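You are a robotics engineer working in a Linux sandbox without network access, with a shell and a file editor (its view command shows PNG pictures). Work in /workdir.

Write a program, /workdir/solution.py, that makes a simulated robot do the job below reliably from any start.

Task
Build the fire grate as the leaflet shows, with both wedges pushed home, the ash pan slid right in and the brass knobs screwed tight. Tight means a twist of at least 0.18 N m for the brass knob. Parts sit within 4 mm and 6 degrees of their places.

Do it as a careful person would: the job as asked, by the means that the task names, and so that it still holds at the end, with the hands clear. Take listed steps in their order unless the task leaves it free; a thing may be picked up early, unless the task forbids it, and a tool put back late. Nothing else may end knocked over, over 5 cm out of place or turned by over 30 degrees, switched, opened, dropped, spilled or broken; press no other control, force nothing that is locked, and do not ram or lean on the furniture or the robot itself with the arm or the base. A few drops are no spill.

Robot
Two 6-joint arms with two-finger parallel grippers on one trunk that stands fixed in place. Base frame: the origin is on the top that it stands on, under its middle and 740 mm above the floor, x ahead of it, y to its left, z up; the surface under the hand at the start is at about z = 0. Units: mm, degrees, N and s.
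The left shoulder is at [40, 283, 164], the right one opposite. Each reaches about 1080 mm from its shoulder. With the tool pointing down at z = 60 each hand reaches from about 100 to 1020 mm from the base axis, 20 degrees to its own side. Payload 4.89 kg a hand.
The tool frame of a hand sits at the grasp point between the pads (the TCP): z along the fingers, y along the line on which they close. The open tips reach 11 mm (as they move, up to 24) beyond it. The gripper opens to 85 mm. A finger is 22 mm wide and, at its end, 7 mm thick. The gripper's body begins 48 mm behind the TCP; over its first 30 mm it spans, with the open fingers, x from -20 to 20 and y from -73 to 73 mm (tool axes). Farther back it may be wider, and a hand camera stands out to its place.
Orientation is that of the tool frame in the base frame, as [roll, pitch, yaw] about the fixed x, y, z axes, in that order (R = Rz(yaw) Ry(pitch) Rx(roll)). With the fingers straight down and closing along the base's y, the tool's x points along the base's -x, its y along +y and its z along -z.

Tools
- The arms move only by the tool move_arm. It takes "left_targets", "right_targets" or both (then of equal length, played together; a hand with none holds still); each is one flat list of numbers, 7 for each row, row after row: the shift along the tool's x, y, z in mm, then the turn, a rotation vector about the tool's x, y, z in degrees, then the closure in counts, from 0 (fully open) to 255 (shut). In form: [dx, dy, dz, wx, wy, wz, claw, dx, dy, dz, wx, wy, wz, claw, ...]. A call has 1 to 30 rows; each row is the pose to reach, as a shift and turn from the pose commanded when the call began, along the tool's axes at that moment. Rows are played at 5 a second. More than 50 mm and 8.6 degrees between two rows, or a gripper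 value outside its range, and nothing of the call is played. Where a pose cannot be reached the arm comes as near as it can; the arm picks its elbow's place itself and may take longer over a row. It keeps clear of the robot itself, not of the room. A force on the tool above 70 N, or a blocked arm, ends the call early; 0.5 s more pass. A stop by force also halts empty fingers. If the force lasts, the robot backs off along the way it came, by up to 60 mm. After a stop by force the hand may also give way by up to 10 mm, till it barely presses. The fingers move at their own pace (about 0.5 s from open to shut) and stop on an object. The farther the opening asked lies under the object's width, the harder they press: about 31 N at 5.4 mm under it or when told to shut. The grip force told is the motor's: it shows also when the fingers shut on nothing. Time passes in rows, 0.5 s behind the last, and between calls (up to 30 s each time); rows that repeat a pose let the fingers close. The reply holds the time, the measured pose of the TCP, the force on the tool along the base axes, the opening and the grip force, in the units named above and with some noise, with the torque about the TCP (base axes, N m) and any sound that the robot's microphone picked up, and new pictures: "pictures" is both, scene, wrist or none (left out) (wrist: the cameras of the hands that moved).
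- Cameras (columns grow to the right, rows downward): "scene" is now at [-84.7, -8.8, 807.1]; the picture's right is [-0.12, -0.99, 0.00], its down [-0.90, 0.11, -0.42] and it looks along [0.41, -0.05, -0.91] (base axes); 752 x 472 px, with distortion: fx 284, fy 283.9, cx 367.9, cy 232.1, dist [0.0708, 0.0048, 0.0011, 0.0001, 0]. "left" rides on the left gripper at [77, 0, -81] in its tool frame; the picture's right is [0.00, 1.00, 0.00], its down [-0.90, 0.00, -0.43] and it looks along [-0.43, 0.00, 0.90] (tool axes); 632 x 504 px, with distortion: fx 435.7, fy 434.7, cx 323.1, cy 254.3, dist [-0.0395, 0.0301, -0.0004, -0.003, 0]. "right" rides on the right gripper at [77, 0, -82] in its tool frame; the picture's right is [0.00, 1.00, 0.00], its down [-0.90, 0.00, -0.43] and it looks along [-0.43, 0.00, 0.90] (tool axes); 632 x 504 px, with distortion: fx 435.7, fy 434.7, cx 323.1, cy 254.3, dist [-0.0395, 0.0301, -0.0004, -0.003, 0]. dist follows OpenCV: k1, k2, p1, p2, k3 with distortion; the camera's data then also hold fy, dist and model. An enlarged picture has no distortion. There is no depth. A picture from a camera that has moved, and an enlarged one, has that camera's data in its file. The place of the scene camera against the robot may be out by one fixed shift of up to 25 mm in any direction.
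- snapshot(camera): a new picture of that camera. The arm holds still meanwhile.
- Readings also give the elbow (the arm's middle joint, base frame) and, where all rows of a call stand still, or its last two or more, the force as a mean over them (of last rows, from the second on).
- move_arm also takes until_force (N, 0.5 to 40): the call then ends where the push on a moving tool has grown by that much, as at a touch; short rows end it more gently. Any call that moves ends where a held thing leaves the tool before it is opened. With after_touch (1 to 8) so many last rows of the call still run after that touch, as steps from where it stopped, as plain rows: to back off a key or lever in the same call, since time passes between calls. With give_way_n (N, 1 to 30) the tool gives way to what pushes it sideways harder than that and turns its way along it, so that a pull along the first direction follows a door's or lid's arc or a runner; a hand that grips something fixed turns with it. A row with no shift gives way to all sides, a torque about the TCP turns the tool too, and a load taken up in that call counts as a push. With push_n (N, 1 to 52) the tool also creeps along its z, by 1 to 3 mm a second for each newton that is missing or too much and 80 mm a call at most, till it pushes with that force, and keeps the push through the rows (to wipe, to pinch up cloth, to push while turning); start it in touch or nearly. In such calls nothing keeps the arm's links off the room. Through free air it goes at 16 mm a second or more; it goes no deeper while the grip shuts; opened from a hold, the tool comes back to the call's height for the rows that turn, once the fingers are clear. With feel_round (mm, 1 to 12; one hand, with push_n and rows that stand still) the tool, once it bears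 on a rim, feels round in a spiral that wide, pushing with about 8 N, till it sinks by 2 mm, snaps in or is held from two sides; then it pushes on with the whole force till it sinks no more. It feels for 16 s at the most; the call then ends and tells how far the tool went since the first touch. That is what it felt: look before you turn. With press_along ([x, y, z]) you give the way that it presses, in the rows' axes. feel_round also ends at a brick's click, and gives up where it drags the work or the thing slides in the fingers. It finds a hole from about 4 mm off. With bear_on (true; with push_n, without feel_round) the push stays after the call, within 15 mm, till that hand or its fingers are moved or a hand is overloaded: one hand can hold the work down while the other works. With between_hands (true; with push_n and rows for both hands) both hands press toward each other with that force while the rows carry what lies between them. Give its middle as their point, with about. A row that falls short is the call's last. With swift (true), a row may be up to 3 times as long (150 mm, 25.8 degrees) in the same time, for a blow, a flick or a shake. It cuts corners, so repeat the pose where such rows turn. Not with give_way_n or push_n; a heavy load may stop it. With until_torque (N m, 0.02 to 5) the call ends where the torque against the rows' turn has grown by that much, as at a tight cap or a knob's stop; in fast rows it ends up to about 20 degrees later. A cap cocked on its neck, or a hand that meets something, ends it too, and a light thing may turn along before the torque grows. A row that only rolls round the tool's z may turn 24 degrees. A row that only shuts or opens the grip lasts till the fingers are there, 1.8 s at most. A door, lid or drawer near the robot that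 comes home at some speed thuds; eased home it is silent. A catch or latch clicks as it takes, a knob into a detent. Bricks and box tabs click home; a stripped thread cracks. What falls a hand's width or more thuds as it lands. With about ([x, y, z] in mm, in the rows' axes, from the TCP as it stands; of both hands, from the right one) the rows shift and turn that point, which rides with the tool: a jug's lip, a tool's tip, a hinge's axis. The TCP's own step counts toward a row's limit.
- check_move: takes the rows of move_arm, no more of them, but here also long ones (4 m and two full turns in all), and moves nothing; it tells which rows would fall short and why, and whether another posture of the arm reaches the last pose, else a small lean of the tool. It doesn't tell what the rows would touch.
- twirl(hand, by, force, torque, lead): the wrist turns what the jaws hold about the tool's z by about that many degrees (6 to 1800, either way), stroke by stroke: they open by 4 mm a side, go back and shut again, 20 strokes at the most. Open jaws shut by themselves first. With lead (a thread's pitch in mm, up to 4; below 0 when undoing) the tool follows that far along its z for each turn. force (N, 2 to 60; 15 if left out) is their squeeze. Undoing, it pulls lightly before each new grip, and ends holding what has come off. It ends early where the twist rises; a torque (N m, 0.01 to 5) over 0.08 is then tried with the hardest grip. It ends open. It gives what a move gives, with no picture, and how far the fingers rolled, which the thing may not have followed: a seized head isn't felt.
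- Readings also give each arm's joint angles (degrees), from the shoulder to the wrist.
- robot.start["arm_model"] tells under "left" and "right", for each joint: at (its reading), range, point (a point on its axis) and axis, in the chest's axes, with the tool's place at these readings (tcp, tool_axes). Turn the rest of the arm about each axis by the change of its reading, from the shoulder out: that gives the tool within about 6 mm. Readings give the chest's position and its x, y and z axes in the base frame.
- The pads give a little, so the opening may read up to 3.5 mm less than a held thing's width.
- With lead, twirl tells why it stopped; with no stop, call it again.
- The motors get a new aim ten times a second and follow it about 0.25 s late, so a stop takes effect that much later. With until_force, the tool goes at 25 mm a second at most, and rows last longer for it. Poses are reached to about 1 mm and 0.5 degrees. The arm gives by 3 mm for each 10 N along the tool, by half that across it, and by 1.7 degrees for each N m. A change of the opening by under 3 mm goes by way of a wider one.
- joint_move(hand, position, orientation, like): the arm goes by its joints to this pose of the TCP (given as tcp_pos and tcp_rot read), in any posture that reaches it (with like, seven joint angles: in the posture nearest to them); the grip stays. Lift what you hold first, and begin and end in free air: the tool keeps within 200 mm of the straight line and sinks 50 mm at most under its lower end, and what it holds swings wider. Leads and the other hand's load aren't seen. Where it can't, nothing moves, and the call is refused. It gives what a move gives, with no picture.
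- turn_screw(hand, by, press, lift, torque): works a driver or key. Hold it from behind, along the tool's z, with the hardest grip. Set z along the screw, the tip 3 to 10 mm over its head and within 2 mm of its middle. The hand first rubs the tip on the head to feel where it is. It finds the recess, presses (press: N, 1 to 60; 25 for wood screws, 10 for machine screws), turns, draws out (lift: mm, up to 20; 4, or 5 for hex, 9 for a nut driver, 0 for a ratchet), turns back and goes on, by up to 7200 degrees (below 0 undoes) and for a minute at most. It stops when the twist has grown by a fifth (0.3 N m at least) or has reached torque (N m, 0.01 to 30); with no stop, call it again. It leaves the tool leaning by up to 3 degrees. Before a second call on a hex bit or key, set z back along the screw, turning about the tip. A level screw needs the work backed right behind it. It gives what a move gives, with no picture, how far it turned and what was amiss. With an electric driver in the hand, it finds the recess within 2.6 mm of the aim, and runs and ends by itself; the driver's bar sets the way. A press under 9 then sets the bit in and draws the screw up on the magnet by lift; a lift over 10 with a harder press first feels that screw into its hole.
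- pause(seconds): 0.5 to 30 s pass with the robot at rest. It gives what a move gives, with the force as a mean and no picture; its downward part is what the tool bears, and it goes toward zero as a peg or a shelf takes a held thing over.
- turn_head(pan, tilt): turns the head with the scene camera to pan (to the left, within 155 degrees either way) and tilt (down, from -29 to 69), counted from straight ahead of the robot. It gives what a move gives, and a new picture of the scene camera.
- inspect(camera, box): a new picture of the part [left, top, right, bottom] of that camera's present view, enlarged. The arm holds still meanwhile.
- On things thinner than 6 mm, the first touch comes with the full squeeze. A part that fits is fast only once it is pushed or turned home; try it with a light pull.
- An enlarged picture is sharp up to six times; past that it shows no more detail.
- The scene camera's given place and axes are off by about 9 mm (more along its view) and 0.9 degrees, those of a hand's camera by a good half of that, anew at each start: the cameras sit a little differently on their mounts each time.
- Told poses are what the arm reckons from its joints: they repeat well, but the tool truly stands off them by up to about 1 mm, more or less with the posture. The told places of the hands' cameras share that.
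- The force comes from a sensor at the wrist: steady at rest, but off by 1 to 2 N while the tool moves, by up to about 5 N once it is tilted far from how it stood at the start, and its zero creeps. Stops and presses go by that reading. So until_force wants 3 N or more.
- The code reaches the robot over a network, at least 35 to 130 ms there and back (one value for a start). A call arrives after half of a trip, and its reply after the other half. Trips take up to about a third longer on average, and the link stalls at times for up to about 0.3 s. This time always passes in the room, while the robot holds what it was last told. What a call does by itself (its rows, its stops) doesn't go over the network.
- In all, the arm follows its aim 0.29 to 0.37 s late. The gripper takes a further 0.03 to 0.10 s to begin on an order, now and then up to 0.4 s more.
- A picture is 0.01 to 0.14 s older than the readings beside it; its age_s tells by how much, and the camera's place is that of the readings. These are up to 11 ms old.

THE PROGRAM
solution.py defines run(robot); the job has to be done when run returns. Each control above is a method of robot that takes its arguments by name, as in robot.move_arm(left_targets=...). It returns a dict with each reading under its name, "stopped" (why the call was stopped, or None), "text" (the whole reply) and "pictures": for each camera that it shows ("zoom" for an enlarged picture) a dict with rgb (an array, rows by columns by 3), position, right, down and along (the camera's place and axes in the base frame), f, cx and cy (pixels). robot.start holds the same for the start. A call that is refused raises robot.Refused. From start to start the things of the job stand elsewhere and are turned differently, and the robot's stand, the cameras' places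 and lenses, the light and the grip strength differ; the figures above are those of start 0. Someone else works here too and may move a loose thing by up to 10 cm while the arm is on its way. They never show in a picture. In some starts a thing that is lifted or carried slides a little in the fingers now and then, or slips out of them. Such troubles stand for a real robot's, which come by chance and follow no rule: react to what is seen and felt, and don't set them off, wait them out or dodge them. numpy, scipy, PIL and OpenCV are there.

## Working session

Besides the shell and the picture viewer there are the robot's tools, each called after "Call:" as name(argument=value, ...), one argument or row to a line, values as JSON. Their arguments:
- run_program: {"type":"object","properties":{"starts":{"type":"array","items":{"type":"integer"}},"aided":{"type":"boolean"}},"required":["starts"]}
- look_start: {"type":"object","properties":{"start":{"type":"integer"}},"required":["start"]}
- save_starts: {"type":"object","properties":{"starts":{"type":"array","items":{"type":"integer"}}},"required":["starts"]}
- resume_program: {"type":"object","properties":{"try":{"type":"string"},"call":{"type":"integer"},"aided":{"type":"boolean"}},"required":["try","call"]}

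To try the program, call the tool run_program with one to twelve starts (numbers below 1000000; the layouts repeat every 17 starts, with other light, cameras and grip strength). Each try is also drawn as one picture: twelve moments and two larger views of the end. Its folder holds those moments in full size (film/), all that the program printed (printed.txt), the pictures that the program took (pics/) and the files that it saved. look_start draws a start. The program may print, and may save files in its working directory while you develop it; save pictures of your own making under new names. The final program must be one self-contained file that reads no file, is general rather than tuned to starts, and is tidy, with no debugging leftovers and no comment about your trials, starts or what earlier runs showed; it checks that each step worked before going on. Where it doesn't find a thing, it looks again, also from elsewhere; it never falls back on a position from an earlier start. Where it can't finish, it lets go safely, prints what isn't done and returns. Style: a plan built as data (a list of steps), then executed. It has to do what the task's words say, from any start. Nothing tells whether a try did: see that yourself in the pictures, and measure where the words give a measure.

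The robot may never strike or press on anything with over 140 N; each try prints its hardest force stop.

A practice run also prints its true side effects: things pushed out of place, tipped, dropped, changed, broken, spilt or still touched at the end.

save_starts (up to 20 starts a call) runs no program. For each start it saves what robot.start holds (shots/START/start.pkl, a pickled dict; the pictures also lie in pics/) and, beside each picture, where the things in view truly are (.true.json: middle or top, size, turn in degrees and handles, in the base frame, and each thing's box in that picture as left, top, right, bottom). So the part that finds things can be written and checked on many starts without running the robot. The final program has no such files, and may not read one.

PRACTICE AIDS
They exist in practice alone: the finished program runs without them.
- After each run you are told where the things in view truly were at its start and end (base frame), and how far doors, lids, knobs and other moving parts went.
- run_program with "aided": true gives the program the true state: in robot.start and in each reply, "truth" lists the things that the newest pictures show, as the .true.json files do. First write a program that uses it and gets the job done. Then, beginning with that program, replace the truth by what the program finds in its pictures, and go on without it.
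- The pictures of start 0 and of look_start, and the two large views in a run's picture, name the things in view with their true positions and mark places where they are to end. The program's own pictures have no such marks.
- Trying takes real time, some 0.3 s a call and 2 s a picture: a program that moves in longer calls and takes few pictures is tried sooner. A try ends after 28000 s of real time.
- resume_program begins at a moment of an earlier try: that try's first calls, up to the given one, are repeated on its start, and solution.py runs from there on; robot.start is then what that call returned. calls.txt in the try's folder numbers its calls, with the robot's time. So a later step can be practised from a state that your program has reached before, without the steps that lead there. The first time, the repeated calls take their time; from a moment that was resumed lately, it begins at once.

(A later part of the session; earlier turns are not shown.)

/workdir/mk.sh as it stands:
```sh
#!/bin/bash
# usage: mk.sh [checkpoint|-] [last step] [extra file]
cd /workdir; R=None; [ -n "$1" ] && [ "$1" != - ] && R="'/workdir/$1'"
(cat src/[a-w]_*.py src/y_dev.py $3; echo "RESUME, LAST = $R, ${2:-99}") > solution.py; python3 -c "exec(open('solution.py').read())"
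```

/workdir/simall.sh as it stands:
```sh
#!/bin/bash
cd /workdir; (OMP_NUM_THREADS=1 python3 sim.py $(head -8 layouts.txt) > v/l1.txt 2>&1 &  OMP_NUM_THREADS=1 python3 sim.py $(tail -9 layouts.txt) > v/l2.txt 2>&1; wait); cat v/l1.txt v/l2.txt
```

```bash
cd /workdir; cat src/0_doc.py src/j_job.py
```

```text
"""Builds the fire grate with two arms.

PLAN, at the end, lists the leaflet's steps. The robot first calibrates its cameras on the frame and finds the parts by
fitting models of them to its pictures. For each step it chooses a hand and a grasp, brings the part over the frame,
measures both again, sets the part in by touch and looks whether it sits. After any trouble it frees its hands, looks
over the table again and goes on from what it finds there.
"""


# ---------------------------------------------------------------------------
# Building the grate
# ---------------------------------------------------------------------------

# For each kind of part: how far above its place it can first touch, and the turns that leave it the same.
ENTRY = {"bar": 9, "keeper": 29, "fireback": 42, "post": 38, "plain rail": 67, "twisted rail": 21, "knob": 10}
ALIKE = {"bar": 180, "keeper": 180, "fireback": 180, "post": 90, "plain rail": 180, "twisted rail": 180, "knob": 30}
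# How far off its place a part may look, and how far short of it one may be that is in but not yet home.
LEEWAY = (5.0, 5.0, 2.8)
SHORT = {"wedge": (-22, 0, 0), "pan": (0, -75, 3), "knob": (0, 0, 5)}
PECKS = ((0, 0), (0, 0), (1.2, 0), (-1.2, 0), (0, 1.2), (0, -1.2))
WEDGE_PECKS = (0, 0.9, -0.9, 1.8, -1.8)
WEDGE_BITE = 3.2
THREAD, THREAD_PITCH, TIGHT = 6.2, 1.0, 0.3
PAN_HANDLE_END, PAN_TILTS = 106.8, (0, 8, 16, 22, 28, 34, 40)
MOST_ATTEMPTS = 8


class Job(Handler):
    def __init__(self, robot, plan):
        super().__init__(robot)
        self.plan, self.done, self.watcher = plan, {}, None
        self.haunts += [Body(step.kind, step.goal, self.frame) for step in plan if not step.finishing]

    # What is where

    def occupant(self, step):
        """The part that sits in a step's place, or None."""
        alike, short = ALIKE.get(step.kind, 360), np.array(SHORT.get(step.kind, (0, 0, 0)))
        for part in self.parts(step.kind):
            L, corners = inv(self.frame.T @ step.goal) @ part.T, part.shape.corners
            off = carry(L @ turn(Z, -alike * round(heading(L[:3, 0]) / alike)), corners) - corners
            if part.on not in self.arms and np.all(np.abs(off - short / 2) < LEEWAY + 0.6 * np.abs(short)):
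                return part
        return None

    def undone(self):
        return [step for step in self.plan if self.done.get(step.name) not in self.bodies]

    def loose(self, kind=None):
        fitted = [self.occupant(step) for step in self.plan]
        return [part for part in self.parts(kind) if part not in fitted]

    def strays(self):
        """The loose parts that lie in the frame or against it or another part, the topmost first."""
        found = [part for part in self.loose()
                 if np.all(np.abs(carry(inv(self.frame.T), part.middle)[:2]) < (SIDE, SLOT))
                 or any(separation(part, other, 2) < 2 for other in (self.frame, *self.parts()) if other is not part)]
        return sorted(found, key=lambda part: -part.middle[2])

    # Measuring at the frame

    def watch(self, arm, point, tools):
        """Has the other hand look at a point from the side, clear of these poses of the working hand."""
        across = heading(tools[0][:3, 1])
        bearings = [across + angle for angle in (30, -30, 150, -150)]
        twirled = [tools[-1] @ turn(Z, yaw) for yaw in range(45, 360, 45) if self.current.kind == "knob"]
        postures = [arm.posture(T) for T in (*tools, *twirled, tools[-1] @ shift(z=-RETREAT))]
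        found = self.aim_camera(arm.other, point, bearings, 35, 280 + self.current.shape.radius / 2, postures)
        self.watcher = arm.other if found else None

    def dismiss_watcher(self):
        watcher, self.watcher = self.watcher, None
        if watcher:
            any(self.reach(watcher, stand.gripper.T) for stand in self.stands_clear_of(watcher, [watcher.other.posture()]))

    def close_views(self, arm, part):
        """Pictures of a part over or on the frame, with the frame fitted to them."""
        width, before = 220 + 1.6 * part.shape.radius, self.frame.T
        views = [self.snap(arm), self.zoom(part.middle, width)]
        views += [self.zoom(part.middle, width, self.watcher)] if self.watcher else []
        self.frame.local = flat(*before[:2, 3], heading(before[:3, 0]))
        scan(sights_of(views, [self.frame], self.bodies), sliding(self.frame, 8, 3), 2)
        sights = sights_of(views, [self.frame], self.bodies)
        adjust(sights, [Slack(self.frame, (3, 3, 0.7, 0.1, 0.1, 1.5)),
                        *(Slack(view, (1.5, 1.5, 1.5, 0.05, 0.05, 0.1)) for view in views[1:])])
        print('     frame', untwist(inv(before) @ self.frame.T), [round(support([s]), 2) for s in sights], *[untwist(v.local)[:3] for v in views[1:]])  #DBG
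        if support(sights) < 0.5:
            self.frame.local = before
            raise Trouble("the frame is not where it was")
        return views

    def measure_seat(self, arm, step, part):
        """Looks how a part sits, and returns its offset from its place."""
        views, fits, short = self.close_views(arm, part), [], np.abs(SHORT.get(part.kind, (0, 0, 0)))
        scan(sights_of(views, [part], self.bodies), Slack(part, (*short / 2, 0, 0, 0)), 2)
        L, rises = inv(step.goal) @ part.local, short[2] > 0
        for seated in (False, True):
            part.local = step.goal @ (flat(*L[:2, 3], heading(L[:3, 0]), rises * L[2, 3]) if seated else L)
            sights = sights_of(views, [part], self.bodies)
            adjust(sights, [Slack(part, (2, 2, 2 * rises, 0, 0, 1)) if seated else floating(part, 2, 1)], (4, 2.5, 1.5, 1))
            fits.append((support(sights) + 0.07 * seated, seated, part.local))
        share, _, part.local = max(fits)
        self.note('seat', views, [part, self.frame], [round(f[0], 2) for f in fits], untwist(inv(self.frame.T @ step.goal) @ part.T))  #DBG
        if share < 0.55 or self.occupant(step) is not part:
            raise Trouble(f"the {part.kind} is not seen in its place")
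        return carry(inv(self.frame.T @ step.goal), part.T[:3, 3])

    def lean_of_posts(self, views, goal):
        """How a rail or a knob has to be shifted and turned, in the frame's axes, to meet the tops of the posts."""
        posts = sorted((post for post in self.parts("post") if post.on is self.frame), key=lambda post: post.local[0, 3])
        for post in posts:
            adjust(sights_of(views, [post], self.bodies), [Slack(post, (0.1, 0.1, 0.3, 0.3, 0.3, 2), shift(z=20))])
        left, right = (carry(post.local, 125 * Z)[:2] for post in posts)
        x, y = left + (right - left) * (goal[0, 3] + SIDE) / (2 * SIDE)
        return flat(x, y, heading(right - left)) @ shift(*-goal[:2, 3])

    def line_up(self, arm, *ways):
        """Looks, and returns the tool's poses for the first of the held part's ways (in the frame's axes) with room."""
        part, lean = arm.held, np.eye(4)
        views = self.close_views(arm, part)
        self.check_grip(arm, views)
        if part.kind in ("plain rail", "twisted rail", "knob"):
            lean = self.lean_of_posts(views, ways[0][-1])
            print('     lean', (lean @ ways[0][-1] - ways[0][-1])[:2, 3], round(heading(lean[:3, 0]), 2))  #DBG
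        eccentric = np.linalg.norm(part.local[:2, 3]) + 25 * np.linalg.norm(part.local[:2, 2])
        for way in ways if part.kind != "knob" or eccentric < 5 else ():
            tools = [self.frame.T @ lean @ P @ inv(part.local) for P in way]
            if min(self.room_for(arm, [Posture(arm, T, arm.opening)]) for T in stepped(tools, 20)) > -1.5:
                break
        else:
            raise Trouble(f"the {part.kind} has slid too far in the fingers")
        if any(ball_gap(arm.posture(T).whole, arm.other.posture().whole) < OTHER_ARM_MARGIN
               for T in (*tools, tools[-1] @ shift(z=-RETREAT))):
            self.dismiss_watcher()
        return tools

    # Bringing parts

    def fetch(self, kind, ways):
        """Brings a part to the start of one of the ways (in the frame's axes). Returns the arm and that way."""
        for again in range(5):
            strays, parts = self.strays(), self.loose(kind)
            if not parts:
                raise Trouble(f"no {kind} was found")
            if strays and strays[0].kind != kind and self.shift_aside(strays[0]):
                continue
            placed = [Way([self.frame.T @ P for P in way.poses], way.cost) for way in ways]
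            move = (self.pick_up([part for part in strays if part in parts], placed, pass_upright=again)
                    or self.pick_up(parts, placed, pass_upright=again))
            if move:
                arm, tools = move.arm, [P @ move.grasp.hold for P in move.way.poses]
                self.travel(arm, tools[0], [arm.posture(T) for T in tools])
                self.watch(arm, (move.part.middle + carry(move.way.poses[-1], move.part.shape.middle)) / 2, tools)
                return arm, [inv(self.frame.T) @ P for P in move.way.poses]
            beside = [other for other in self.loose()
                      if other not in parts and separation(parts[0], other, ELBOW_ROOM) < ELBOW_ROOM - 5]
            if not any(map(self.shift_aside, parts)) and again and not any(self.shift_aside(b, parts) for b in beside):
                break
        self.failed.clear()
        raise Trouble(f"no hand can bring the {kind} to its place")

    def lower(self, step, short):
        """Fetches a part and lowers it until it rests, at most `short` above its place. Returns the arm."""
        heights = ENTRY[step.kind] + 22, ENTRY[step.kind] + 5, 0
        arm, way = self.fetch(step.kind, [Way([raised(step.goal @ turn(Z, yaw), height) for height in heights],
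                                              yaw * (step.kind == "fireback") / 60)
                                          for yaw in range(0, 360, ALIKE[step.kind])])
        for peck in PECKS:
            above, entry, home = self.line_up(arm, [shift(*peck) @ P for P in way])
            self.follow(arm, [raised(entry, 10), entry], pace=0.4)
            if not self.touch(arm, raised(entry, -10), 7, step=2):
                self.touch(arm, raised(home, -3), 7, step=4)
            self.say(arm, 'in', untwist(inv(home) @ arm.T))  #DBG
            if arm.T[2, 3] - home[2, 3] <= short:
                return arm
            self.follow(arm, [raised(arm.aim, above[2, 3] - arm.aim[2, 3])], pace=0.3)
        raise Trouble(f"the {step.kind} does not go in")

    def creep(self, arm, direction, distance):
        """Pushes in small steps until the hand has gone that far or meets a firm stop. True at a stop."""
        start, force = arm.T[:3, 3], arm.force
        if distance > 5 and self.touch(arm, pose((distance - 3) * direction) @ arm.aim, 8):
            return True
        for _ in range(20):
            firm = (force - arm.force) @ direction > 4
            if firm or (arm.T[:3, 3] - start) @ direction > distance - 0.45:
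                self.say(arm, 'crept', round(distance, 1), round((arm.T[:3, 3] - start) @ direction, 1), firm)  #DBG
                return firm
            self.play(arm, [pose(0.4 * direction) @ arm.aim] * 2)
        return False

    def reach_over(self, step):
        """Brings a hand over the part that is in a step's place, with the other one watching. Returns the move."""
        part = self.occupant(step)
        move = self.choose([part], [Way([raised(part.T, 60), part.T], 0)])
        if move is None:
            raise Trouble(f"no hand can get at the {part.kind}")
        self.failed.append((move.arm, part.T @ move.grasp.take))
        self.hover(move)
        self.failed.pop()
        self.watch(move.arm, part.middle, [part.T @ move.grasp.take])
        return move

    def twirl(self, arm, degrees):
        """Screws a knob on by so many degrees at most. True if it came tight."""
        reply = self.call("twirl", hand=arm.hand, by=degrees, force=20, torque=TIGHT, lead=THREAD_PITCH)
        arm.aim = arm.T
        return "torque asked for" in reply["text"]

    # The kinds of step

    def set_in(self, step):
        arm = self.lower(step, 2.0)
        self.let_go(arm, self.frame)
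        self.measure_seat(arm, step, self.current)

    def start_wedge(self, step):
        stages = ((-36, 25), (-36, 1.8), (-18, 1.8), (-10, 0.6), (WEDGE_BITE, 0.6))
        arm, way = self.fetch("wedge", [Way([step.goal @ shift(x, 0, z) for x, z in stages], 0)])
        for aside in WEDGE_PECKS:
            above, entry, *inside, home = self.line_up(arm, [shift(y=aside) @ P for P in way])
            self.follow(arm, [raised(entry, 10), entry], pace=0.4)
            if not any(self.touch(arm, tool, 6) for tool in inside):
                break
            self.say(arm, 'wedge caught', aside)  #DBG
            self.follow(arm, [entry, above], pace=0.2)
        else:
            raise Trouble("the wedge does not go in")
        inward = (self.frame.T @ step.goal)[:3, 0]
        self.creep(arm, inward, (home - arm.T)[:3, 3] @ inward - 0.2)
        self.let_go(arm, self.frame)
        self.measure_seat(arm, step, self.current)

    def push_wedge(self, step):
        """Brings a wedge to where its taper takes up the play in the lug."""
        move, firm = self.reach_over(step), False
        inward = (self.frame.T @ step.goal)[:3, 0]
        for _ in range(6):
            short = WEDGE_BITE - self.measure_seat(move.arm, step, move.part)[0]
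            if -0.6 < short < (5 if firm else 0.6):
                return
            self.grip(move)
            firm = self.creep(move.arm, np.sign(short) * inward, abs(short))
            self.let_go(move.arm, self.frame)
        raise Trouble("the wedge does not come to rest in its place")

    def pan_way(self, tilt):
        """The pan's way in, by its rear bottom edge; a tilt lifts the handle over what stands before the frame."""
        lean = 24 * math.sin(math.radians(tilt))
        stages = ((-88 - lean, 80, tilt), (-88 - lean, 26, tilt), (-56 - lean, 9, tilt), (-54, 3, tilt),
                  (-32, 2, min(tilt, 13)), (-10, 2, min(tilt, 3)), (25, 1, 0))
        return Way([shift(0, y, z) @ turn(X, -angle) @ shift(0, -60) for y, z, angle in stages], 0)

    def clear_lane(self):
        """Chooses the tilt for the pan's way, and moves loose parts out of that way."""
        options, movable = [], [part for part in self.loose() if part.kind not in TOPPLING]
        for tilt in PAN_TILTS:
            lane = [Body("pan", self.frame.T @ P) for P in stepped(self.pan_way(tilt).poses, 15)]
            inside = [body for body in self.bodies if self.frame not in (body, body.on) and body.kind != "pan"
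                      and min(separation(pan, body, 6) for pan in lane) < (6 if body in movable else 4)]
            options.append((tilt / 8 + sum(3 if body in movable else 100 for body in inside), tilt, inside, lane))
        _, tilt, inside, lane = min(options, key=lambda option: option[0])
        if any(self.shift_aside(body, lane) for body in inside if body in movable):
            return self.clear_lane()
        return tilt

    def start_pan(self, step):
        least = self.clear_lane()
        arm, _ = self.fetch("pan", [self.pan_way(least)])
        tools = self.line_up(arm, *(self.pan_way(tilt).poses for tilt in PAN_TILTS if tilt >= least))
        self.follow(arm, tools[:1], pace=0.4)
        for done, tool in enumerate(tools[1:]):
            if self.touch(arm, tool, 8, step=5) and gap(arm.T, tool)[0] > 3:
                self.say(arm, 'pan stop', done, untwist(inv(tool) @ arm.T))  #DBG
                self.follow(arm, tools[done::-1], pace=0.2)
                raise Trouble("the pan met something on its way in")
        self.let_go(arm, self.frame)
        self.measure_seat(arm, step, self.current)

    def push_pan(self, step):
        """Pushes the pan against its stop, with shut fingers at its handle."""
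        self.current = pan = self.occupant(step)
        short, options = -carry(inv(self.frame.T @ step.goal), pan.T[:3, 3])[1], []
        handle = pose(carry(pan.T, -PAN_HANDLE_END * Y) * (1, 1, 0), self.frame.T[:3, :3])
        for arm, lean, yaw in product(self.arms, (0, 15, -15, 30), (90, -90)):
            tool = shift(0, -PAD, 6 + abs(lean) / 6) @ turn(X, lean) @ flat(0, 0, yaw, finger_reach(0)) @ DOWN
            tools = [handle @ shift(y=-7) @ tool @ shift(z=-RETREAT), *(handle @ shift(y=y) @ tool for y in (-7, short))]
            room = self.room_for(arm, [Posture(arm, T, 0) for T in stepped(tools, 15)], pan)
            options.append((abs(lean) / 10 + math.dist(arm.T[:3, 3], pan.middle) / 200 + gap(arm.T, tools[0])[1] / 100
                            - room + 100 * (room <= 0), arm, tools))
        _, arm, (above, behind, home) = min(options, key=lambda option: option[0])
        self.set_jaws(arm, 0)
        self.travel(arm, above, [arm.posture(behind), arm.posture(home)])
        self.watch(arm, pan.middle, [above, home, behind])
        if not self.touch(arm, behind, 6, step=5):
            self.touch(arm, pose(6 * handle[:3, 1]) @ home, 8, step=2)
        self.say(arm, 'pan home', untwist(inv(home) @ arm.T))  #DBG
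        pan.put(self.frame.T @ step.goal @ shift(y=min(0, (arm.T - home)[:3, 3] @ handle[:3, 1])), self.frame)
        self.follow(arm, [behind, above], pace=0.6)
        self.open_wide(arm)
        if self.measure_seat(arm, step, pan)[1] < -1.5:
            raise Trouble("the pan stopped short")

    def start_knob(self, step):
        arm = self.lower(step, THREAD + 1.3)
        self.twirl(arm, 540)
        self.let_go(arm, self.frame)
        self.current.local = raised(step.goal, self.current.local[2, 3] - step.goal[2, 3])
        self.measure_seat(arm, step, self.current)

    def tighten_knob(self, step):
        """Screws a knob down until the twist says twice running that it is tight."""
        move = self.reach_over(step)
        arm, knob = move.arm, move.part
        knob.put(pose(carry(self.frame.T @ step.goal, self.measure_seat(arm, step, knob)))
                 @ turn(Z, heading(knob.T[:3, 0])), self.frame)
        self.grip(move)
        tight = any(self.twirl(arm, 1200) and self.twirl(arm, 60) for _ in range(5))
        self.let_go(arm, self.frame)
        knob.local = step.goal
        if self.measure_seat(arm, step, knob)[2] > 1.5 or not tight:
            raise Trouble("the knob is not tight")

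    # Working through the plan

    def perform(self, step):
        if step.finishing or not self.occupant(step):
            step.action(self, step)
        self.done[step.name] = self.occupant(step)
        self.dismiss_watcher()

    def review(self, spot):
        """Frees the hands, and brings what is known about the things around a spot up to date."""
        self.watcher = None
        self.free_hands()
        self.take_stock(spot)
        loose = self.loose()
        for part in self.parts():
            part.put(part.T, None if part in loose else self.frame)
        self.done = {name: part for name, part in self.done.items() if part not in loose}

    def attempt(self, action, *arguments):
        """Does something, and returns whether it went as planned."""
        try:
            action(*arguments)
        except Exception as fault:
            print("Trouble:", fault)
            self.blame(fault)  #DBG
            return False
        return True

    def carry_out(self):
        attempts, calm = Counter(), True
        while self.undone():
            if self.checkpoint(self.undone()[0], calm): return  #DBG
            calm = calm or self.attempt(self.review, self.current.middle)
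            step = self.undone()[0]
            attempts[step.name] += 1
            if attempts[step.name] > MOST_ATTEMPTS:
                return
            calm = calm and self.attempt(self.perform, step)
            if not self.undone():
                calm = self.attempt(self.review, self.frame.middle)


# `goal` is a part's place in the frame's axes. A finishing step works on the part that is already there.
Step = namedtuple("Step", "name kind goal action finishing", defaults=[False])


def in_and_home(name, kind, goal, start, finish):
    return [Step(f"{name} in", kind, goal, start), Step(f"{name} home", kind, goal, finish, finishing=True)]


PLAN = [
    *(Step(f"bar {n + 4}", "bar", flat(NOTCH * n, 0, 90, 43), Job.set_in) for n in (-3, 3, -2, 2, -1, 1, 0)),
    Step("keeper", "keeper", shift(z=57.7), Job.set_in),
    *in_and_home("left wedge", "wedge", flat(-147, 0, 0, 65.8), Job.start_wedge, Job.push_wedge),
    *in_and_home("right wedge", "wedge", flat(147, 0, 180, 65.8), Job.start_wedge, Job.push_wedge),
    Step("fireback", "fireback", shift(0, SLOT, 40), Job.set_in),
    *in_and_home("ash pan", "pan", shift(0, 12), Job.start_pan, Job.push_pan),
    Step("left post", "post", shift(-SIDE, FRONT, 18), Job.set_in),
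    Step("right post", "post", shift(SIDE, FRONT, 18), Job.set_in),
    Step("plain rail", "plain rail", shift(0, FRONT, 80), Job.set_in),
    Step("twisted rail", "twisted rail", shift(0, FRONT, 126), Job.set_in),
    *in_and_home("left knob", "knob", shift(-SIDE, FRONT, 138), Job.start_knob, Job.tighten_knob),
    *in_and_home("right knob", "knob", shift(SIDE, FRONT, 138), Job.start_knob, Job.tighten_knob),
]


def run(robot):
    job = Job(robot, PLAN)
    if job.attempt(job.survey):
        job.carry_out()
    if not job.attempt(job.free_hands):
        job.attempt(job.free_hands)
    undone = [step.name for step in job.undone()]
    print("Not done: " + ", ".join(undone) if undone else "The grate is built.")
```

```bash
cd /workdir; cat src/h_plan.py src/i_hands.py
```

```text
# ---------------------------------------------------------------------------
# Choosing a hand and a grasp
# ---------------------------------------------------------------------------

# A place to pinch a part: the fingers close along the y of `at`, and their tips go `depth` beyond it.
Pinch = namedtuple("Pinch", "at width depth cost")
# `take` and `hold` are the tool's pose in the part's axes before and after the fingers have closed.
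# A part is only fitted with a steady grasp.
Grasp = namedtuple("Grasp", "take hold width steady cost")
# The poses of a part on its way to somewhere, the first of them in free air.
Way = namedtuple("Way", "poses cost")
Move = namedtuple("Move", "part arm grasp opening lift way cost")

ENDWISE, EDGEWISE = turn(Z, 90), turn(X, 90)


def pinches(width, depth, places, facing=np.eye(4)):
    return [Pinch(shift(x, y, z) @ facing, width, depth, cost) for x, y, z, cost in places]


def along(offsets, z, per_mm, cost=0.0):
    return [(x, 0, z, cost + per_mm * abs(x)) for x in sorted({s * x for x in offsets for s in (-1, 1)})]


PINCHES = {
    "bar": (pinches(11.8, 6, along((0, 12, 23, 34, 45), 10, 0.03)) + pinches(11.8, 12, along((71,), 30, 0.07))
            + pinches(11.8, 1, along((0, 23), 10, 0.03, 1.5))),
    "keeper": pinches(22.6, 4, along((0, 15.5, 31, 46.5), 4, 0.08)),
    "wedge": pinches(13.4, 6, [(-2, 0, 9, 0)]),
    "fireback": pinches(5, 10, along((0, 20), 64, 0.08)) + pinches(5, 0, along((0, 20), 64, 0.08, 1.5)),
    "pan": pinches(14, 10, [(0, -73.3, 14, 0)], ENDWISE),
    "post": pinches(11.6, 14, [(0, 0, 88, 0)]) + pinches(11.6, 14, [(0, 0, 88, 0)], ENDWISE),
    "plain rail": pinches(11.4, 5, along((0, 15.5, 46.5), 6, 0.08)),
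    "twisted rail": pinches(11, 3, along((0, 15, 30), 3, 0.08)),
    "knob": [Pinch(flat(0, 0, yaw, 20.4), 28, depth, cost) for yaw in range(0, 180, 30) for depth, cost in ((12, 0), (7, 2))],
}
# Pinches that only serve to get a part out of an awkward place or pose.
MAKESHIFTS = {
    "bar": pinches(14.6, 5, along((33, 45), 7.3, 0.05), EDGEWISE) + pinches(9.6, 5, along((0, 14), 9.8, 0, 2), EDGEWISE),
    "keeper": pinches(22.6, 4, along((75, 100), 4, 0.08)) + pinches(8, 8, along((0, 35), 4, 0), EDGEWISE),
    "wedge": pinches(5.2, 4, [(30, 0, 4.5, 1)]) + pinches(10.7, 4, [(30, 0, 5.3, 1)], EDGEWISE),
    "fireback": pinches(77, 4, along((99,), 38.4, 0), EDGEWISE),
    "post": [Pinch(flat(0, 0, yaw, z), width, 5, cost) for yaw in (0, 90)
             for z, width, cost in ((40, 11.6, 1), (75, 11.6, 1), (14, 11.6, 3), (121, 5.8, 4))],
    "plain rail": pinches(11.4, 5, along((77.5, 95), 6, 0.08)) + pinches(10.5, 5, along((0, 35), 5.8, 0), EDGEWISE),
    "twisted rail": pinches(8.2, 6, along((73, 95), 6, 0.05)) + pinches(11, 6, along((0, 30), 6, 0), EDGEWISE),
    "knob": [Pinch(flat(0, 0, yaw, -4), 17.8, 7, 0) for yaw in range(0, 180, 30)],
}
PITCHES = sorted(range(-165, 181, 15), key=abs)
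ROLLS = {"bar": (0, -10, 10, -20, 20), **dict.fromkeys(("keeper", "wedge", "post", "plain rail", "twisted rail"), (0, -15, 15, -28, 28))}
ROLLING = ("post", "knob")
HELD_SQUARELY = ("knob", "twisted rail")
PAD = 11.0
APPROACH, RETREAT, ELBOW_ROOM = 75, 80, 50
# How far a part is lifted straight up, and then back along the fingers.
LIFTS = ((30, 30), (30, 10), (85, 10))


def squaring(part):
    """The turn about its own axis that closing fingers give to a part that can roll."""
    return turn(Z, heading(part.T[2]) if part.kind in ROLLING and abs(part.T[2, 2]) < 0.9 else 0)


def grasps(part):
    """The ways to take hold of a part as it lies, the best first."""
    spin = squaring(part)
    T, found, proper = part.T @ spin, [], PINCHES[part.kind]
    for (index, pinch), pitch, roll in product(enumerate(proper + MAKESHIFTS.get(part.kind, [])), PITCHES,
                                               ROLLS.get(part.kind, (0,))):
        square = pinch.at @ turn(Y, pitch)
        slope, cant, upright, height = (T @ square)[2]
        lean = math.degrees(math.acos(np.clip(upright, -1, 1)))
        if lean < 50:
            height -= 1.5 + (pinch.width / 2 + 11) * abs(cant + math.sin(math.radians(roll)))
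            edge = PAD * (np.clip(height / (pinch.depth * upright + PAD * abs(slope)), 0.2, 1) if lean > 25 else 1)
            depth = min(pinch.depth, (height - edge * abs(slope)) / upright)
            cost = pinch.cost + 0.05 * lean + 0.25 * abs(roll) + 0.3 * (pinch.depth - depth) - 2 * min(depth, 0)
            steady = index < len(proper) and (roll == 0 or part.kind == "bar")
            steady &= pitch == 0 or part.kind not in HELD_SQUARELY
            for flip in (0, 180) if depth > -2 else ():
                tool = flat(np.sign(slope) * (PAD - edge), 0, flip, finger_reach(pinch.width) - depth) @ DOWN
                found.append(Grasp(spin @ square @ turn(X, roll) @ tool, square @ tool, pinch.width, steady, cost))
    return sorted(found, key=lambda grasp: grasp.cost)


def second_grasps(kind, hold, width):
    """The good grasps that are left for the other hand while one holds a part."""
    fingers = gripper(hold, width + 10)
    for grasp in free_grasps(kind):
        if -0.8 < hold[:3, 2] @ grasp.take[:3, 2] < 0.5 and all(
                separation(gripper(grasp.take @ shift(z=-back), grasp.width + play), fingers, 5) > 4.5
                for back, play in ((0, 0), (0, 22), (25, 22), (APPROACH, 22))):
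            yield grasp


@lru_cache(maxsize=None)
def free_grasps(kind):
    return [grasp for grasp in grasps(Body(kind, shift(z=100))) if grasp.steady and grasp.cost < 2.4]


def lifting(tool, lift):
    return [raised(tool, lift[0]), raised(tool, lift[0]) @ shift(z=-lift[1])]


def stepped(poses, step):
    """The poses, with others between them at about the given spacing."""
    shares = [np.arange(0, 1, step / (gap(A, B)[0] + 1)) for A, B in zip(poses, poses[1:])]
    return [between(A, B, share) for A, B, each in zip(poses, poses[1:], shares) for share in each] + [poses[-1]]


class Planner(Bench):
    def __init__(self, robot):
        super().__init__(robot)
        self.failed = []

    def room_for(self, arm, postures, part=None):
        room = 10.0
        for posture in postures:
            room = self.clearance(posture, arm.other.base, [part], room) if room > 0 else room
        return room

    def weigh(self, part, arm, grasp, ways):
        """The best move with this hand and grasp, or None. Without any ways, the part is only lifted."""
        tool, width, load = part.T @ grasp.take, grasp.width, (part.kind, inv(grasp.hold))
        failures = [gap(T, tool) for other, T in self.failed if other is arm]
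        if arm.kinematics.joints(tool) is None or sum(distance < 60 for distance, _ in failures) > 1:
            return None
        if separation(gripper(part.T @ grasp.hold, width + 2), part, 1) < 0:
            return None
        for play in (22, 14, 9, 5):
            taking = [Posture(arm, tool @ shift(z=-back), width + play) for back in (0, 12, 25, 50, APPROACH)]
            room = self.room_for(arm, taking, part)
            if room > play / 4:
                break
        if room < 0.7 or separation(taking[0].gripper, part, 1) < 0:
            return None
        for lift in LIFTS:
            lifted = [Posture(arm, T, width, load) for T in lifting(tool, lift)]
            if self.room_for(arm, lifted[1:], part) > 4:
                break
        else:
            return None
        cost = grasp.cost + 2 / room + 5 / play + 3 * sum(sum(failure) < 25 for failure in failures)
        move, best = Move(part, arm, grasp, min(OPEN, width + play), lift, None, cost), None
        for way in ways or [Way([lifted[-1].bodies[1].T], 0)]:
            tools = [P @ grasp.hold for P in way.poses]
            if best and best.cost < cost + way.cost + 0.5 or any(arm.kinematics.joints(T) is None for T in tools):
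                continue
            placing = [Posture(arm, tools[-1], width + 6), *(Posture(arm, T, width) for T in stepped(tools, 20)),
                       Posture(arm, tools[0], width, load), Posture(arm, tools[-1] @ shift(z=-RETREAT), width + 6)]
            room = min(self.room_for(arm, placing, part), 8 * placing[0].gripper.lowest, 8 * taking[0].gripper.lowest)
            stand = room > 0.7 and next(self.stands_clear_of(arm.other, taking + lifted), None)
            if stand and any(self.stands_clear_of(arm.other, placing)):
                stretch = sum(max(0, 50 - p.q[2]) + 3 * max(0, p.q[0] - 50) for p in (taking[0], placing[0]))
                total = (cost + way.cost + 2 / room + 0.05 * stretch + 0.002 * abs(taking[0].q[5] - placing[0].q[5])
                         + 0.004 * (taking[0].q[0] + placing[0].q[0]) + (stand is not arm.other.stands[0]))
                if best is None or total < best.cost:
                    best = move._replace(way=way, cost=total)
        return best

    def choose(self, parts, ways, steady=True):
        """The best move that brings one of the parts along one of the ways, or None."""
        best = None
        for part in parts:
            for grasp, arm in product(grasps(part), self.arms):
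                if best and best.cost < grasp.cost + 1.5:
                    break
                move = self.weigh(part, arm, grasp, ways) if grasp.steady or not steady else None
                if move and (best is None or move.cost < best.cost):
                    best = move
        return best

    # Passing a part from hand to hand

    def meeting_poses(self, giver, hold, take):
        """Poses for a part at which both hands point about equally far down, preferably not over the frame."""
        up, sideways = -unit(hold[:3, 2] + take[:3, 2]), giver.side * unit(take[:3, 2] - hold[:3, 2])
        axes = pose((hold[:3, 3] + take[:3, 3]) / 2, np.c_[np.cross(sideways, up), sideways, up])
        spots = sorted(product((300, 400, 500), (-260, -130, 0, 130, 260), (0, -30, 30), (130, 230)),
                       key=lambda s: s[3] + abs(s[2]) - min(250, math.dist(s[:2], self.frame.middle[:2])))
        return [flat(*spot) @ inv(axes) for spot in spots]

    def meeting(self, part, giver, hold, width, ways):
        """Where a hand can hold out a part, and the other hand's move from there; or None."""
        taker, found, before = giver.other, None, (part.local, part.on)
        for grasp in takewhile(lambda _: not found, second_grasps(part.kind, hold, width)):
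            approach = [grasp.take @ shift(z=-back) for back in (0, 25, APPROACH)]
            for T in self.meeting_poses(giver, hold, grasp.take):
                giving = Posture(giver, T @ hold, width, (part.kind, inv(hold)))
                leaving = Posture(giver, T @ hold @ shift(z=-RETREAT), width + 10)
                if min(self.clearance(p, taker.base, [part]) for p in (giving, leaving)) > 15 and all(
                        self.clearance(p, giving.balls, [part]) > 10 and self.clearance(giving, p.balls, [part]) > 10
                        for p in (Posture(taker, T @ each, grasp.width + 22) for each in approach)):
                    part.put(T)
                    move = self.weigh(part, taker, grasp, ways)
                    found = move and (T, move)
                    break
        part.local, part.on = before
        return found

    def choose_giver(self, parts, ways):
        """A move that lifts one of the parts so that the other hand can take it along one of the ways, or None."""
        for part in parts:
            moves = (self.weigh(part, arm, grasp, []) for grasp in grasps(part)
                     if any(second_grasps(part.kind, grasp.hold, grasp.width)) for arm in self.arms)
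            for move in sorted(islice(filter(None, moves), 24), key=lambda move: move.cost):
                if self.meeting(part, move.arm, move.grasp.hold, move.grasp.width, ways):
                    return move
        return None

    # Setting a part aside

    def free_spots(self, part, shunned=(), upright=True):
        """Ways to set a part down on the bare table, within easy reach; upright, or else as it lies."""
        rest = (np.eye(4) if upright else pose(R=part.T[:3, :3]) @ squaring(part)) @ pose(-part.shape.middle)
        rest = raised(rest, -Body(part.kind, rest).lowest)
        berths = {**{body: 20 for body in self.bodies if body is not part}, **dict.fromkeys(shunned, ELBOW_ROOM)}
        spots = sorted(product(range(170, 640, 35), range(-490, 491, 35)),
                       key=lambda p: math.hypot(p[0] - 380, 0.6 * p[1]) + 0.3 * math.dist(p, part.middle[:2]))
        ways, taken = [], []
        for spot, yaw in product(spots, (0, 90, 45, 135)):
            trial = Body(part.kind, flat(*spot, yaw) @ rest)
            corners = carry(inv(self.table.T) @ trial.T, trial.shape.corners)
            if (len(taken) < 14 and all(math.dist(spot, other) > 90 or yaw != turned for other, turned in taken)
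                    and np.all(np.abs(corners[:, :2]) < self.table.shape.half[:2] - 40)
                    and all(separation(trial, other, mm) >= mm for other, mm in berths.items())
                    and self.handy(trial, part)):
                taken.append((spot, yaw))
                for T in (trial.T, flat(*spot, yaw + 180) @ rest):
                    ways.append(Way([raised(T, 60), raised(T, 20), T], 0.1 * len(taken)))
        if not ways:
            raise Trouble(f"there is no free spot for the {part.kind}")
        return ways

    def handy(self, trial, part):
        """Whether a hand could take the part by its best grasp, if it lay as `trial` does."""
        return any(self.room_for(arm, [Posture(arm, trial.T @ grasp.take, grasp.width + 14)], part) > 4
                   for grasp in grasps(trial)[:2] for arm in self.arms)


# ---------------------------------------------------------------------------
# Taking, passing and putting down
# ---------------------------------------------------------------------------

EMPTY = 1.0
# How far a part can roll and yaw between the pads, which flat faces cannot.
WOBBLE = {"twisted rail": (25, 8), "pan": (10, 3)}
TOPPLING = ("post", "fireback")


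class Handler(Planner):
    def __init__(self, robot):
        super().__init__(robot)
        self.current = self.frame
        self.taken_from = None

    def open_wide(self, arm):
        """Takes the fingers out of the camera's way, if there is room."""
        if arm.jaws < OPEN and self.clearance(Posture(arm, arm.T, OPEN), arm.other.posture().whole) > 3:
            self.set_jaws(arm, OPEN)

    def hover(self, move):
        part, arm, grasp = move[:3]
        self.tell(move)  #DBG
        self.current, tool = part, part.T @ grasp.take
        lifted = [Posture(arm, T, grasp.width, (part.kind, inv(grasp.hold))) for T in lifting(tool, move.lift)]
        if self.room_for(arm, [Posture(arm, tool @ shift(z=-APPROACH), OPEN)]) < 5:
            self.set_jaws(arm, move.opening)
        self.travel(arm, tool @ shift(z=-APPROACH), [Posture(arm, tool, move.opening), *lifted])

    def refit_part(self, part, views):
        """Corrects the place of a part that lies still."""
        before = part.local
        share = settle(sights_of(views, [part], self.bodies), sliding(part, 3, 5))
        if share < CERTAIN:
            part.local = before
            share = refit(views, [part], self.bodies, 8, 8)
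        self.note('look', views, [part], round(share, 2), untwist(inv(before) @ part.local))  #DBG
        if share < BORNE_OUT:
            part.local = before
            if sum(s.matches()[1] for s in sights_of(views, [part], self.bodies)) > 15:
                raise Trouble(f"the {part.kind} is not where it was")

    def grip(self, move):
        part, arm, grasp = move[:3]
        tool, arm.jaws = part.T @ grasp.take, move.opening
        self.follow(arm, [tool @ shift(z=-42)], pace=0.5)
        self.touch(arm, tool, 6, step=5)
        self.say(arm, 'down', untwist(inv(tool) @ arm.T))  #DBG
        if gap(arm.T, tool)[0] > 2.5:
            raise Trouble(f"the fingers met something on their way to the {part.kind}")
        self.set_jaws(arm, 0)
        if abs(arm.opening - grasp.width) > 4 or arm.opening < EMPTY:
            raise Trouble(f"the fingers closed to {arm.opening:.1f} mm on the {part.kind}")
        x, _, z = (inv(arm.T) @ tool)[:3, 3]
        part.local, part.on, arm.held = shift(x, 0, z) @ inv(grasp.hold), arm, part

    def take(self, move):
        """Grips and lifts a part, and looks whether one that is held far from its middle has sagged."""
        part, arm, grasp = move[:3]
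        self.failed.append((arm, part.T @ grasp.take))
        self.hover(move)
        self.refit_part(part, [self.snap(arm)])
        self.grip(move)
        self.taken_from = part.T
        self.haunts.append(Body(part.kind, part.T))
        stopped = self.play(arm, stepped([arm.aim, *lifting(arm.aim, move.lift)], 6), until_force=16)["stopped"]
        if stopped:
            raise Trouble(f"the {part.kind} did not come up ({stopped})")
        self.failed.pop()
        self.say(arm, 'lifted')  #DBG
        if math.dist(part.middle[:2], arm.T[:2, 3]) > 42:
            self.measure_grip(arm, [self.snap(arm), self.zoom(part.middle, 450)], BORNE_OUT)

    def measure_grip(self, arm, views, least):
        """Measures how the held part sits in the fingers, allowing for a slide. False if it is not seen there."""
        part, fits, (roll, yaw) = arm.held, [], WOBBLE.get(arm.held.kind, (0, 0))
        before, pads = part.local, inv(part.local) @ shift(z=finger_reach(arm.opening) - 6)
        for doubt, (mm, degrees) in enumerate(((0, 0), (12, 20), (35, 100))):
            if doubt < 2 or max(fits)[0] < 0.7:
                part.local = before
                if doubt:
                    slide = Slack(part, (mm, 0, mm, roll, degrees, yaw), pads)
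                    scan(sights_of(views, [part], self.bodies), slide, 2.5 * doubt, 125 * degrees + 500 * roll)
                sights = sights_of(views, [part], self.bodies)
                adjust(sights, [Slack(part, (1, 0.5, 1, 0.5 + roll / 10, 2, 0.5 + yaw / 10), pads)])
                fits.append((support(sights) - 0.05 * doubt, doubt, part.local))
        share, _, part.local = max(fits)
        self.note('grip', views, [part, self.frame], [round(float(f[0]), 2) for f in fits], untwist(inv(pads) @ inv(before) @ part.local @ pads))  #DBG
        if share < least:
            part.local = before
        return share >= least

    def check_grip(self, arm, views):
        if arm.opening < EMPTY or not self.measure_grip(arm, views, 0.52):
            raise Trouble(f"the {arm.held.kind} is not seen in the fingers")

    def release(self, arm):
        arm.held = self.taken_from = None
        self.set_jaws(arm, float(arm.opening) + 7)
        self.follow(arm, [self.withdrawn(arm, RETREAT)], pace=0.7)
        self.open_wide(arm)

    def let_go(self, arm, on=None):
        arm.held.put(arm.held.T, on)
        self.release(arm)

    def put_down(self, arm, place):
        """Carries the held part to a pose in which something bears it, and leaves it there."""
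        part, tool = arm.held, place @ inv(arm.held.local)
        self.travel(arm, raised(tool, 55), [arm.posture(tool)])
        self.touch(arm, raised(tool, -4), 6, step=5)
        self.let_go(arm)
        part.put(place)

    def hand_over(self, first, ways):
        """Lifts a part with one hand and takes it with the other. Returns the other hand's move."""
        part, giver, taker = first.part, first.arm, first.arm.other
        self.take(first)
        for _ in range(3):
            meeting = self.meeting(part, giver, inv(part.local), first.grasp.width, ways)
            if not meeting:
                break
            offer, move = meeting
            self.tell(move)  #DBG
            self.travel(giver, offer @ inv(part.local))
            if not self.reach(taker, offer @ move.grasp.take @ shift(z=-2 * APPROACH)):
                break
            self.check_grip(giver, [self.snap(giver), self.snap(taker), self.zoom(part.middle, 350)])
            if max(np.divide(gap(part.T @ move.grasp.take, offer @ move.grasp.take), (15, 10))) < 1:
                self.grip(move)
                self.release(giver)
                return move
        raise Trouble(f"the {part.kind} cannot be passed to the other hand")

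    def pick_up(self, parts, ways, steady=True, pass_upright=True):
        """Gets one of the parts into a hand that can bring it along one of the ways. Returns the move, or None."""
        move = self.choose(parts, ways, steady)
        if move:
            self.take(move)
            return move
        first = self.choose_giver([part for part in parts if pass_upright or part.T[2, 2] < 0.9], ways)
        return first and self.hand_over(first, ways)

    def shift_aside(self, part, shunned=()):
        """Moves a part to a free spot where it is easy to take, upright if that can be done. False if no hand can."""
        move = part.kind not in TOPPLING and self.pick_up([part], self.free_spots(part, shunned), steady=False)
        if not move and part.T[2, 2] < 0.9:
            move = self.pick_up([part], self.free_spots(part, shunned, upright=False), steady=False)
        if move:
            self.put_down(move.arm, move.way.poses[-1])
            self.search_around(part.middle)
        return bool(move)

    # After trouble

    def unload(self, arm):
        """Leaves the held part where it rests, or else puts it back, on a free spot or, at worst, straight down."""
        part = arm.held
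        self.set_jaws(arm, 0)
        if arm.opening < EMPTY:
            arm.held = None
            return self.lose(part)
        if min(part.lowest, separation(part, self.frame, 9)) > 3:
            places = [self.taken_from] * (self.taken_from is not None) + [w.poses[-1] for w in self.free_spots(part)]
            for place in places:
                down = Posture(arm, place @ inv(part.local), arm.opening + 6)
                above = arm.posture(raised(down.gripper.T, 55))
                if min(self.room_for(arm, [down, above]), down.gripper.lowest + 3) > 0:
                    return self.put_down(arm, place)
            while not self.touch(arm, raised(arm.aim, -60), 5, step=5) and arm.T[2, 3] > 0:
                pass
        self.let_go(arm)

    def free_hands(self):
        """Leaves both hands empty and parked."""
        for arm in sorted(self.arms, key=lambda arm: arm.held is not None):
            if arm.held:
                self.unload(arm)
            elif arm.T[2, 3] < 70 or self.clearance(arm.posture(), arm.other.posture().whole) < 12:
                self.set_jaws(arm, max(arm.jaws, float(arm.opening) + 7 * (arm.jaws == 0)))
                self.touch(arm, self.withdrawn(arm, 60), 12, step=5)
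        for arm in sorted(self.arms, key=lambda arm: -arm.T[2, 3]):
            self.park(arm)
            self.open_wide(arm)
```

```bash
cd /workdir; time ./simall.sh; cat layouts.txt | tr '\n' ' '
```

```text
017_start0 45s rows 2917 baL2 baL2 baL2 baL2 baL3 baL5 baL6 keR4 weR3 weR1 weR3 weL1 fiR1 paL1 poR1 poR1 plR3 twL7 knR1 knR1 knR1 knL1
019_start18 72s rows 3053 baL3 baL3 baL3 baL3 baL3 baR3 baL6 keR4 weR1 weL1 weR1 weR1 fiR1 paL1 poR2 poR1 plR5 twR4 twR2 knL1 knL1 knR1 knR1
019_start19 73s rows 2986 baL2 baL2 baL2 baL3 baL4 baL4 baL5 keR2 weR1 weL1 weR2 weR1 fiR1 paL1 poR2 poR1 plL4 twR4 twR2 knL1 knL1 knR1 knL1
015_start3 44s rows 3019 baL2 baL2 baL1 baR2 baL2 baL2 baL6 keR4 weR1 weL1 weR2 weR1 fiR1 paL1 poR1 poR1 plR8 twR6 twR1 knR1 knL1 knR1 knR1
019_start21 89s rows 3103 baR2 baL2 baL2 baL2 baL2 baR9 baL10 keR4 weR1 weR2 weR4 weR3 weL1 fiR1 paL2 poR1 poR1 plL5 twL12 twL2 knR1 knR1 knR1 knR1
019_start22 59s rows 2977 baL2 baL2 baL1 baL2 baL3 baL3 baL3 keR4 weR2 weL1 weR3 weR1 fiR1 paL1 poR2 poR1 plR4 twR3 twR2 knL1 knL1 knR1 knR1
017_start6 38s rows 3157 baL2 baL2 baL2 baL2 baL3 baL8 baL9 keR2 weL2 weL2 weL5 weL1 fiR2 knL1 paL1 poR2 poR1 plL12 plR2 twR8 twR2 knR2 knR3 knL1 knL1
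019_start7 87s rows 2963 baL3 baL3 baL5 baL5 baL2 baR6 baR6 keR4 weR1 weL1 weR1 weR1 fiR1 paL1 poR1 poR1 plR7 twR4 twR2 knR1 knL1 knR1 knR1
019_start25 49s rows 3043 baL2 baL2 baL1 baL2 baL3 baL3 baL5 keR2 weL1 weL1 weR2 weR1 fiR1 paL1 poR2 poR1 plR10 plR2 twR1 knL2 knL1 knR1 knL1
019_start9 45s rows 3002 baL2 baL2 baL2 baL2 baL3 baL4 baL8 keR2 weR1 weL1 weR2 weR1 fiR1 twR4 paL1 poR2 poR1 plR4 twR1 knR2 knL1 knR3 knR1
019_start27 116s rows 2846 baL2 baL2 baL2 baL2 baL5 baL5 baL6 keR4 weR3 weL1 weR2 weR1 fiR1 paL1 poR2 poR1 plR2 twR3 knL1 knL1 knL1 knL1
019_start11 62s rows 3100 baL2 baL2 baL1 baL2 baR3 baR5 baR7 keR4 weR3 weL1 weR3 weR3 weR1 fiR1 paL1 poR1 poR1 plL4 twR6 twL4 knR1 knL1 knR1 knR1
019_start29 41s rows 2806 baL2 baL2 baL2 baL2 baL3 baL2 baL4 keR2 weR3 weL1 weR4 weR1 fiR1 paL1 poR2 poR1 plR3 twR4 knL2 knL1 knR1 knR1
017_start13 61s rows 2991 baL2 baL2 baL2 baL2 baL2 baL2 baR7 keR2 weL1 weR1 weR8 weL1 fiR2 paL1 poR1 poR1 plR3 twL6 knR1 knL1 knR2 knL1 knL1
015_start14 38s rows 2806 baL2 baL2 baL1 baL2 baL3 baL3 baL3 keR2 weR2 weL1 weL8 weR1 fiR1 paL1 poR1 poR1 plR3 twR2 knL1 knL1 knR1 knL1
019_start15 40s rows 2821 baL2 baL2 baR2 baL3 baL3 baL4 baL4 keR2 weR1 weL1 weL1 weR1 fiR1 paL1 poR2 poR1 plR4 twL4 knL1 knL1 knR1 knL1
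019_start16 33s rows 2897 baL2 baL2 baL1 baL2 baL2 baL2 baL2 keR4 weR1 weL1 weR1 weR1 fiR1 paL1 poR2 poR1 plR7 twL5 knL1 knL1 knR1 knL1
017_start0 019_start18 019_start19 015_start3 019_start21 019_start22 017_start6 019_start7 019_start25 019_start9 019_start27 019_start11 019_start29 017_start13 015_start14 019_start15 019_start16 
real	8m28.443s
user	14m37.552s
sys	0m0.444s
```

```bash
cd /workdir; ./mk.sh - 99; cp -r src old/src_ctx6a; tail -75 solution.py
```

```text
        job.carry_out()
    if not job.attempt(job.free_hands):
        job.attempt(job.free_hands)
    undone = [step.name for step in job.undone()]
    print("Not done: " + ", ".join(undone) if undone else "The grate is built.")


# ---- development harness ----
import pickle, time, os, traceback
np.set_printoptions(suppress=True, precision=1, linewidth=200)
class Counting:
    def __init__(s, robot, n): s.r, s.n, s.start, s.Refused, s.last = robot, n, robot.start, robot.Refused, {}
    def __getattr__(s, name):
        def f(**kw):
            s.n += 1
            r = getattr(s.r, name)(**kw)
            if 'left_tcp_pos' in r: s.last = r
            s.truth = r.get('truth') or []
            with open('log.pkl', 'ab') as fh: pickle.dump((s.n, name, kw, {k: ({c: {a: b for a, b in p.items() if a != 'rgb'} for c, p in v.items()} if k == 'pictures' else v) for k, v in r.items()}), fh)
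            if name not in ('snapshot', 'inspect'):
                extra = [l[:230] for l in r['text'].split('\n') if not l.startswith(('left_', 'right_', 'time', 'chest', 'head', 'left joints', 'right joints', 'stops so', 'hardest press'))]
                if extra: print('      [%d]' % s.n, *[e.replace('the force on the tool changed by as much as was asked; the commanded pose now lies on the row\'s line, as far along as the tool got', 'touch') for e in extra])
            return r
        return f
def _note(self, tag, views, bodies, *info):
    print('    ', tag, self.robot.n, *info); ims = []
    for v in views:
        im = np.zeros((504, 752, 3), np.uint8); im[:v.size[1], :v.size[0]] = (255 * (v.rgb[..., ::-1] / 255.) ** .7)
        for s in sights_of([v], bodies, self.bodies):
            uv, _, _, ok = s.project()
            for q, o in zip(uv[ok], s.outline[ok]): cv2.circle(im, tuple(int(round(a * 16)) for a in q), 13, ((0, 0, 255) if s.body is bodies[0] else (255, 128, 0)) if o else (0, 255, 0), -1, cv2.LINE_AA, 4)
        ims.append(im[:, :v.size[0]])
    cv2.imwrite('o%04d_%s.jpg' % (self.robot.n, tag), np.hstack(ims))
def _say(self, arm, tag, *info): print('    ', tag, self.robot.n, *info, 'F', arm.force, 'M', (arm.torque * 100).round(), 'w', arm.opening)
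def _tell(self, m): print('   move', m.part.kind, m.part.T[:3, 3].round(), m.arm.hand, 'at', m.grasp.hold[:3, 3], 'z', m.grasp.take[:3, 2], 'open', m.opening, 'cost %.1f' % m.cost)
def _blame(self, e): print('   @', self.robot.n, '/'.join(f.name for f in traceback.extract_tb(e.__traceback__)[1:]), '' if isinstance(e, Trouble) else 'BUG ' + traceback.format_exc()[-400:])
def dump_views(views): return [(cv2.imencode('.png', v.rgb)[1], v.focal, v.centre, np.packbits(v.clear), v.T, [(g.T, g.shape.solids[0][:, 1].min() * 2) for g in v.grippers]) for v in views]
def _dump(self, tag, views): pickle.dump(dict(lost=[(b.kind, b.T) for b in self.lost], bodies=[(b.kind, b.T) for b in self.bodies], table=self.table.T, views=dump_views(views)), open('%s%04d.pkl' % (tag, self.robot.n), 'wb')) if self.lost else None
def _checkpoint(job, step, calm):
    B = job.bodies; i = [s.name for s in PLAN].index(step.name)
    if any(a.held for a in job.arms): B = B + job.arms
    name = 'ck%02d.pkl' % i if calm else 'ck%02d_%d.pkl' % (i, job.robot.n)
    pickle.dump(dict(n=job.robot.n, step=i, calm=calm, bodies=[(b.kind, b.local, b.on and B.index(b.on)) for b in job.bodies], table=job.table.T, wall=job.wall, head=job.head.T,
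                     lost=[(b.kind, b.T) for b in job.lost], done={k: B.index(b) for k, b in job.done.items() if b in B}, current=job.current.T, taken_from=job.taken_from, haunts=[(b.kind, b.T) for b in job.haunts if not b.on],
                     arms=[(a.mount.T, a.aim, a.jaws) for a in job.arms], last={k: v for k, v in job.robot.last.items() if k not in ('pictures', 'truth')}), open(name, 'wb'))
    print('CK', name[2:-4], step.name, 'call', job.robot.n, 't', job.robot.last.get('time'), 'cpu', round(time.process_time()))
    return i >= LAST
Rig.note, Rig.say, Rig.tell, Rig.blame, Rig.dump, Rig.checkpoint = _note, _say, _tell, _blame, _dump, _checkpoint
def load_state(job, c):
    B = job.bodies = [Body(k, T) for k, T, _ in c['bodies']]
    for b, (_, _, on) in zip(B, c['bodies']):
        b.on = None if on is None else (B + job.arms)[on]
        if b.on in job.arms: b.on.held = b
        if b.kind in ('frame', 'leaflet'): setattr(job, b.kind, b)
    job.table.local, job.wall, job.head.local = c['table'], c['wall'], c['head']
    for a, (m, aim, jaws) in zip(job.arms, c['arms']): a.read(c['last']); a.mount.local, a.aim, a.jaws = m, aim, jaws
    job.haunts = [Body(s.kind, s.goal, job.frame) for s in PLAN if not s.finishing] + [Body(*x) for x in c.get('haunts', [])]
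    job.lost = [Body(*x) for x in c.get('lost', [])]; job.current = Body('knob', c.get('current', job.frame.T)); job.taken_from = c.get('taken_from')
    job.done = {k: B[i] for k, i in c['done'].items()} if 'done' in c else {s.name: job.occupant(s) for s in PLAN}
real_run = run
def run(robot):
    try:
        if not RESUME:
            pickle.dump(dict(robot.start), open('start.pkl', 'wb'))
            if 'experiment' not in globals(): return real_run(Counting(robot, 0))
            job = Job(Counting(robot, 0), PLAN); job.survey()
        else:
            c = pickle.load(open(RESUME, 'rb')); robot = Counting(robot, c['n']); robot.start = pickle.load(open(os.path.dirname(RESUME) + '/start.pkl', 'rb')); pickle.dump(robot.start, open('start.pkl', 'wb')); robot.last = c['last']
            job = Job(robot, PLAN); load_state(job, c)
            if not c.get('calm', True): job.attempt(job.review, job.current.middle)
        if 'experiment' in globals(): experiment(job)
        job.carry_out(); print('undone', [s.name for s in job.undone()][:3])
    except Exception: print(traceback.format_exc())
    finally: print((' ' * 100 + '\n') * 40)
RESUME, LAST = None, 99
```

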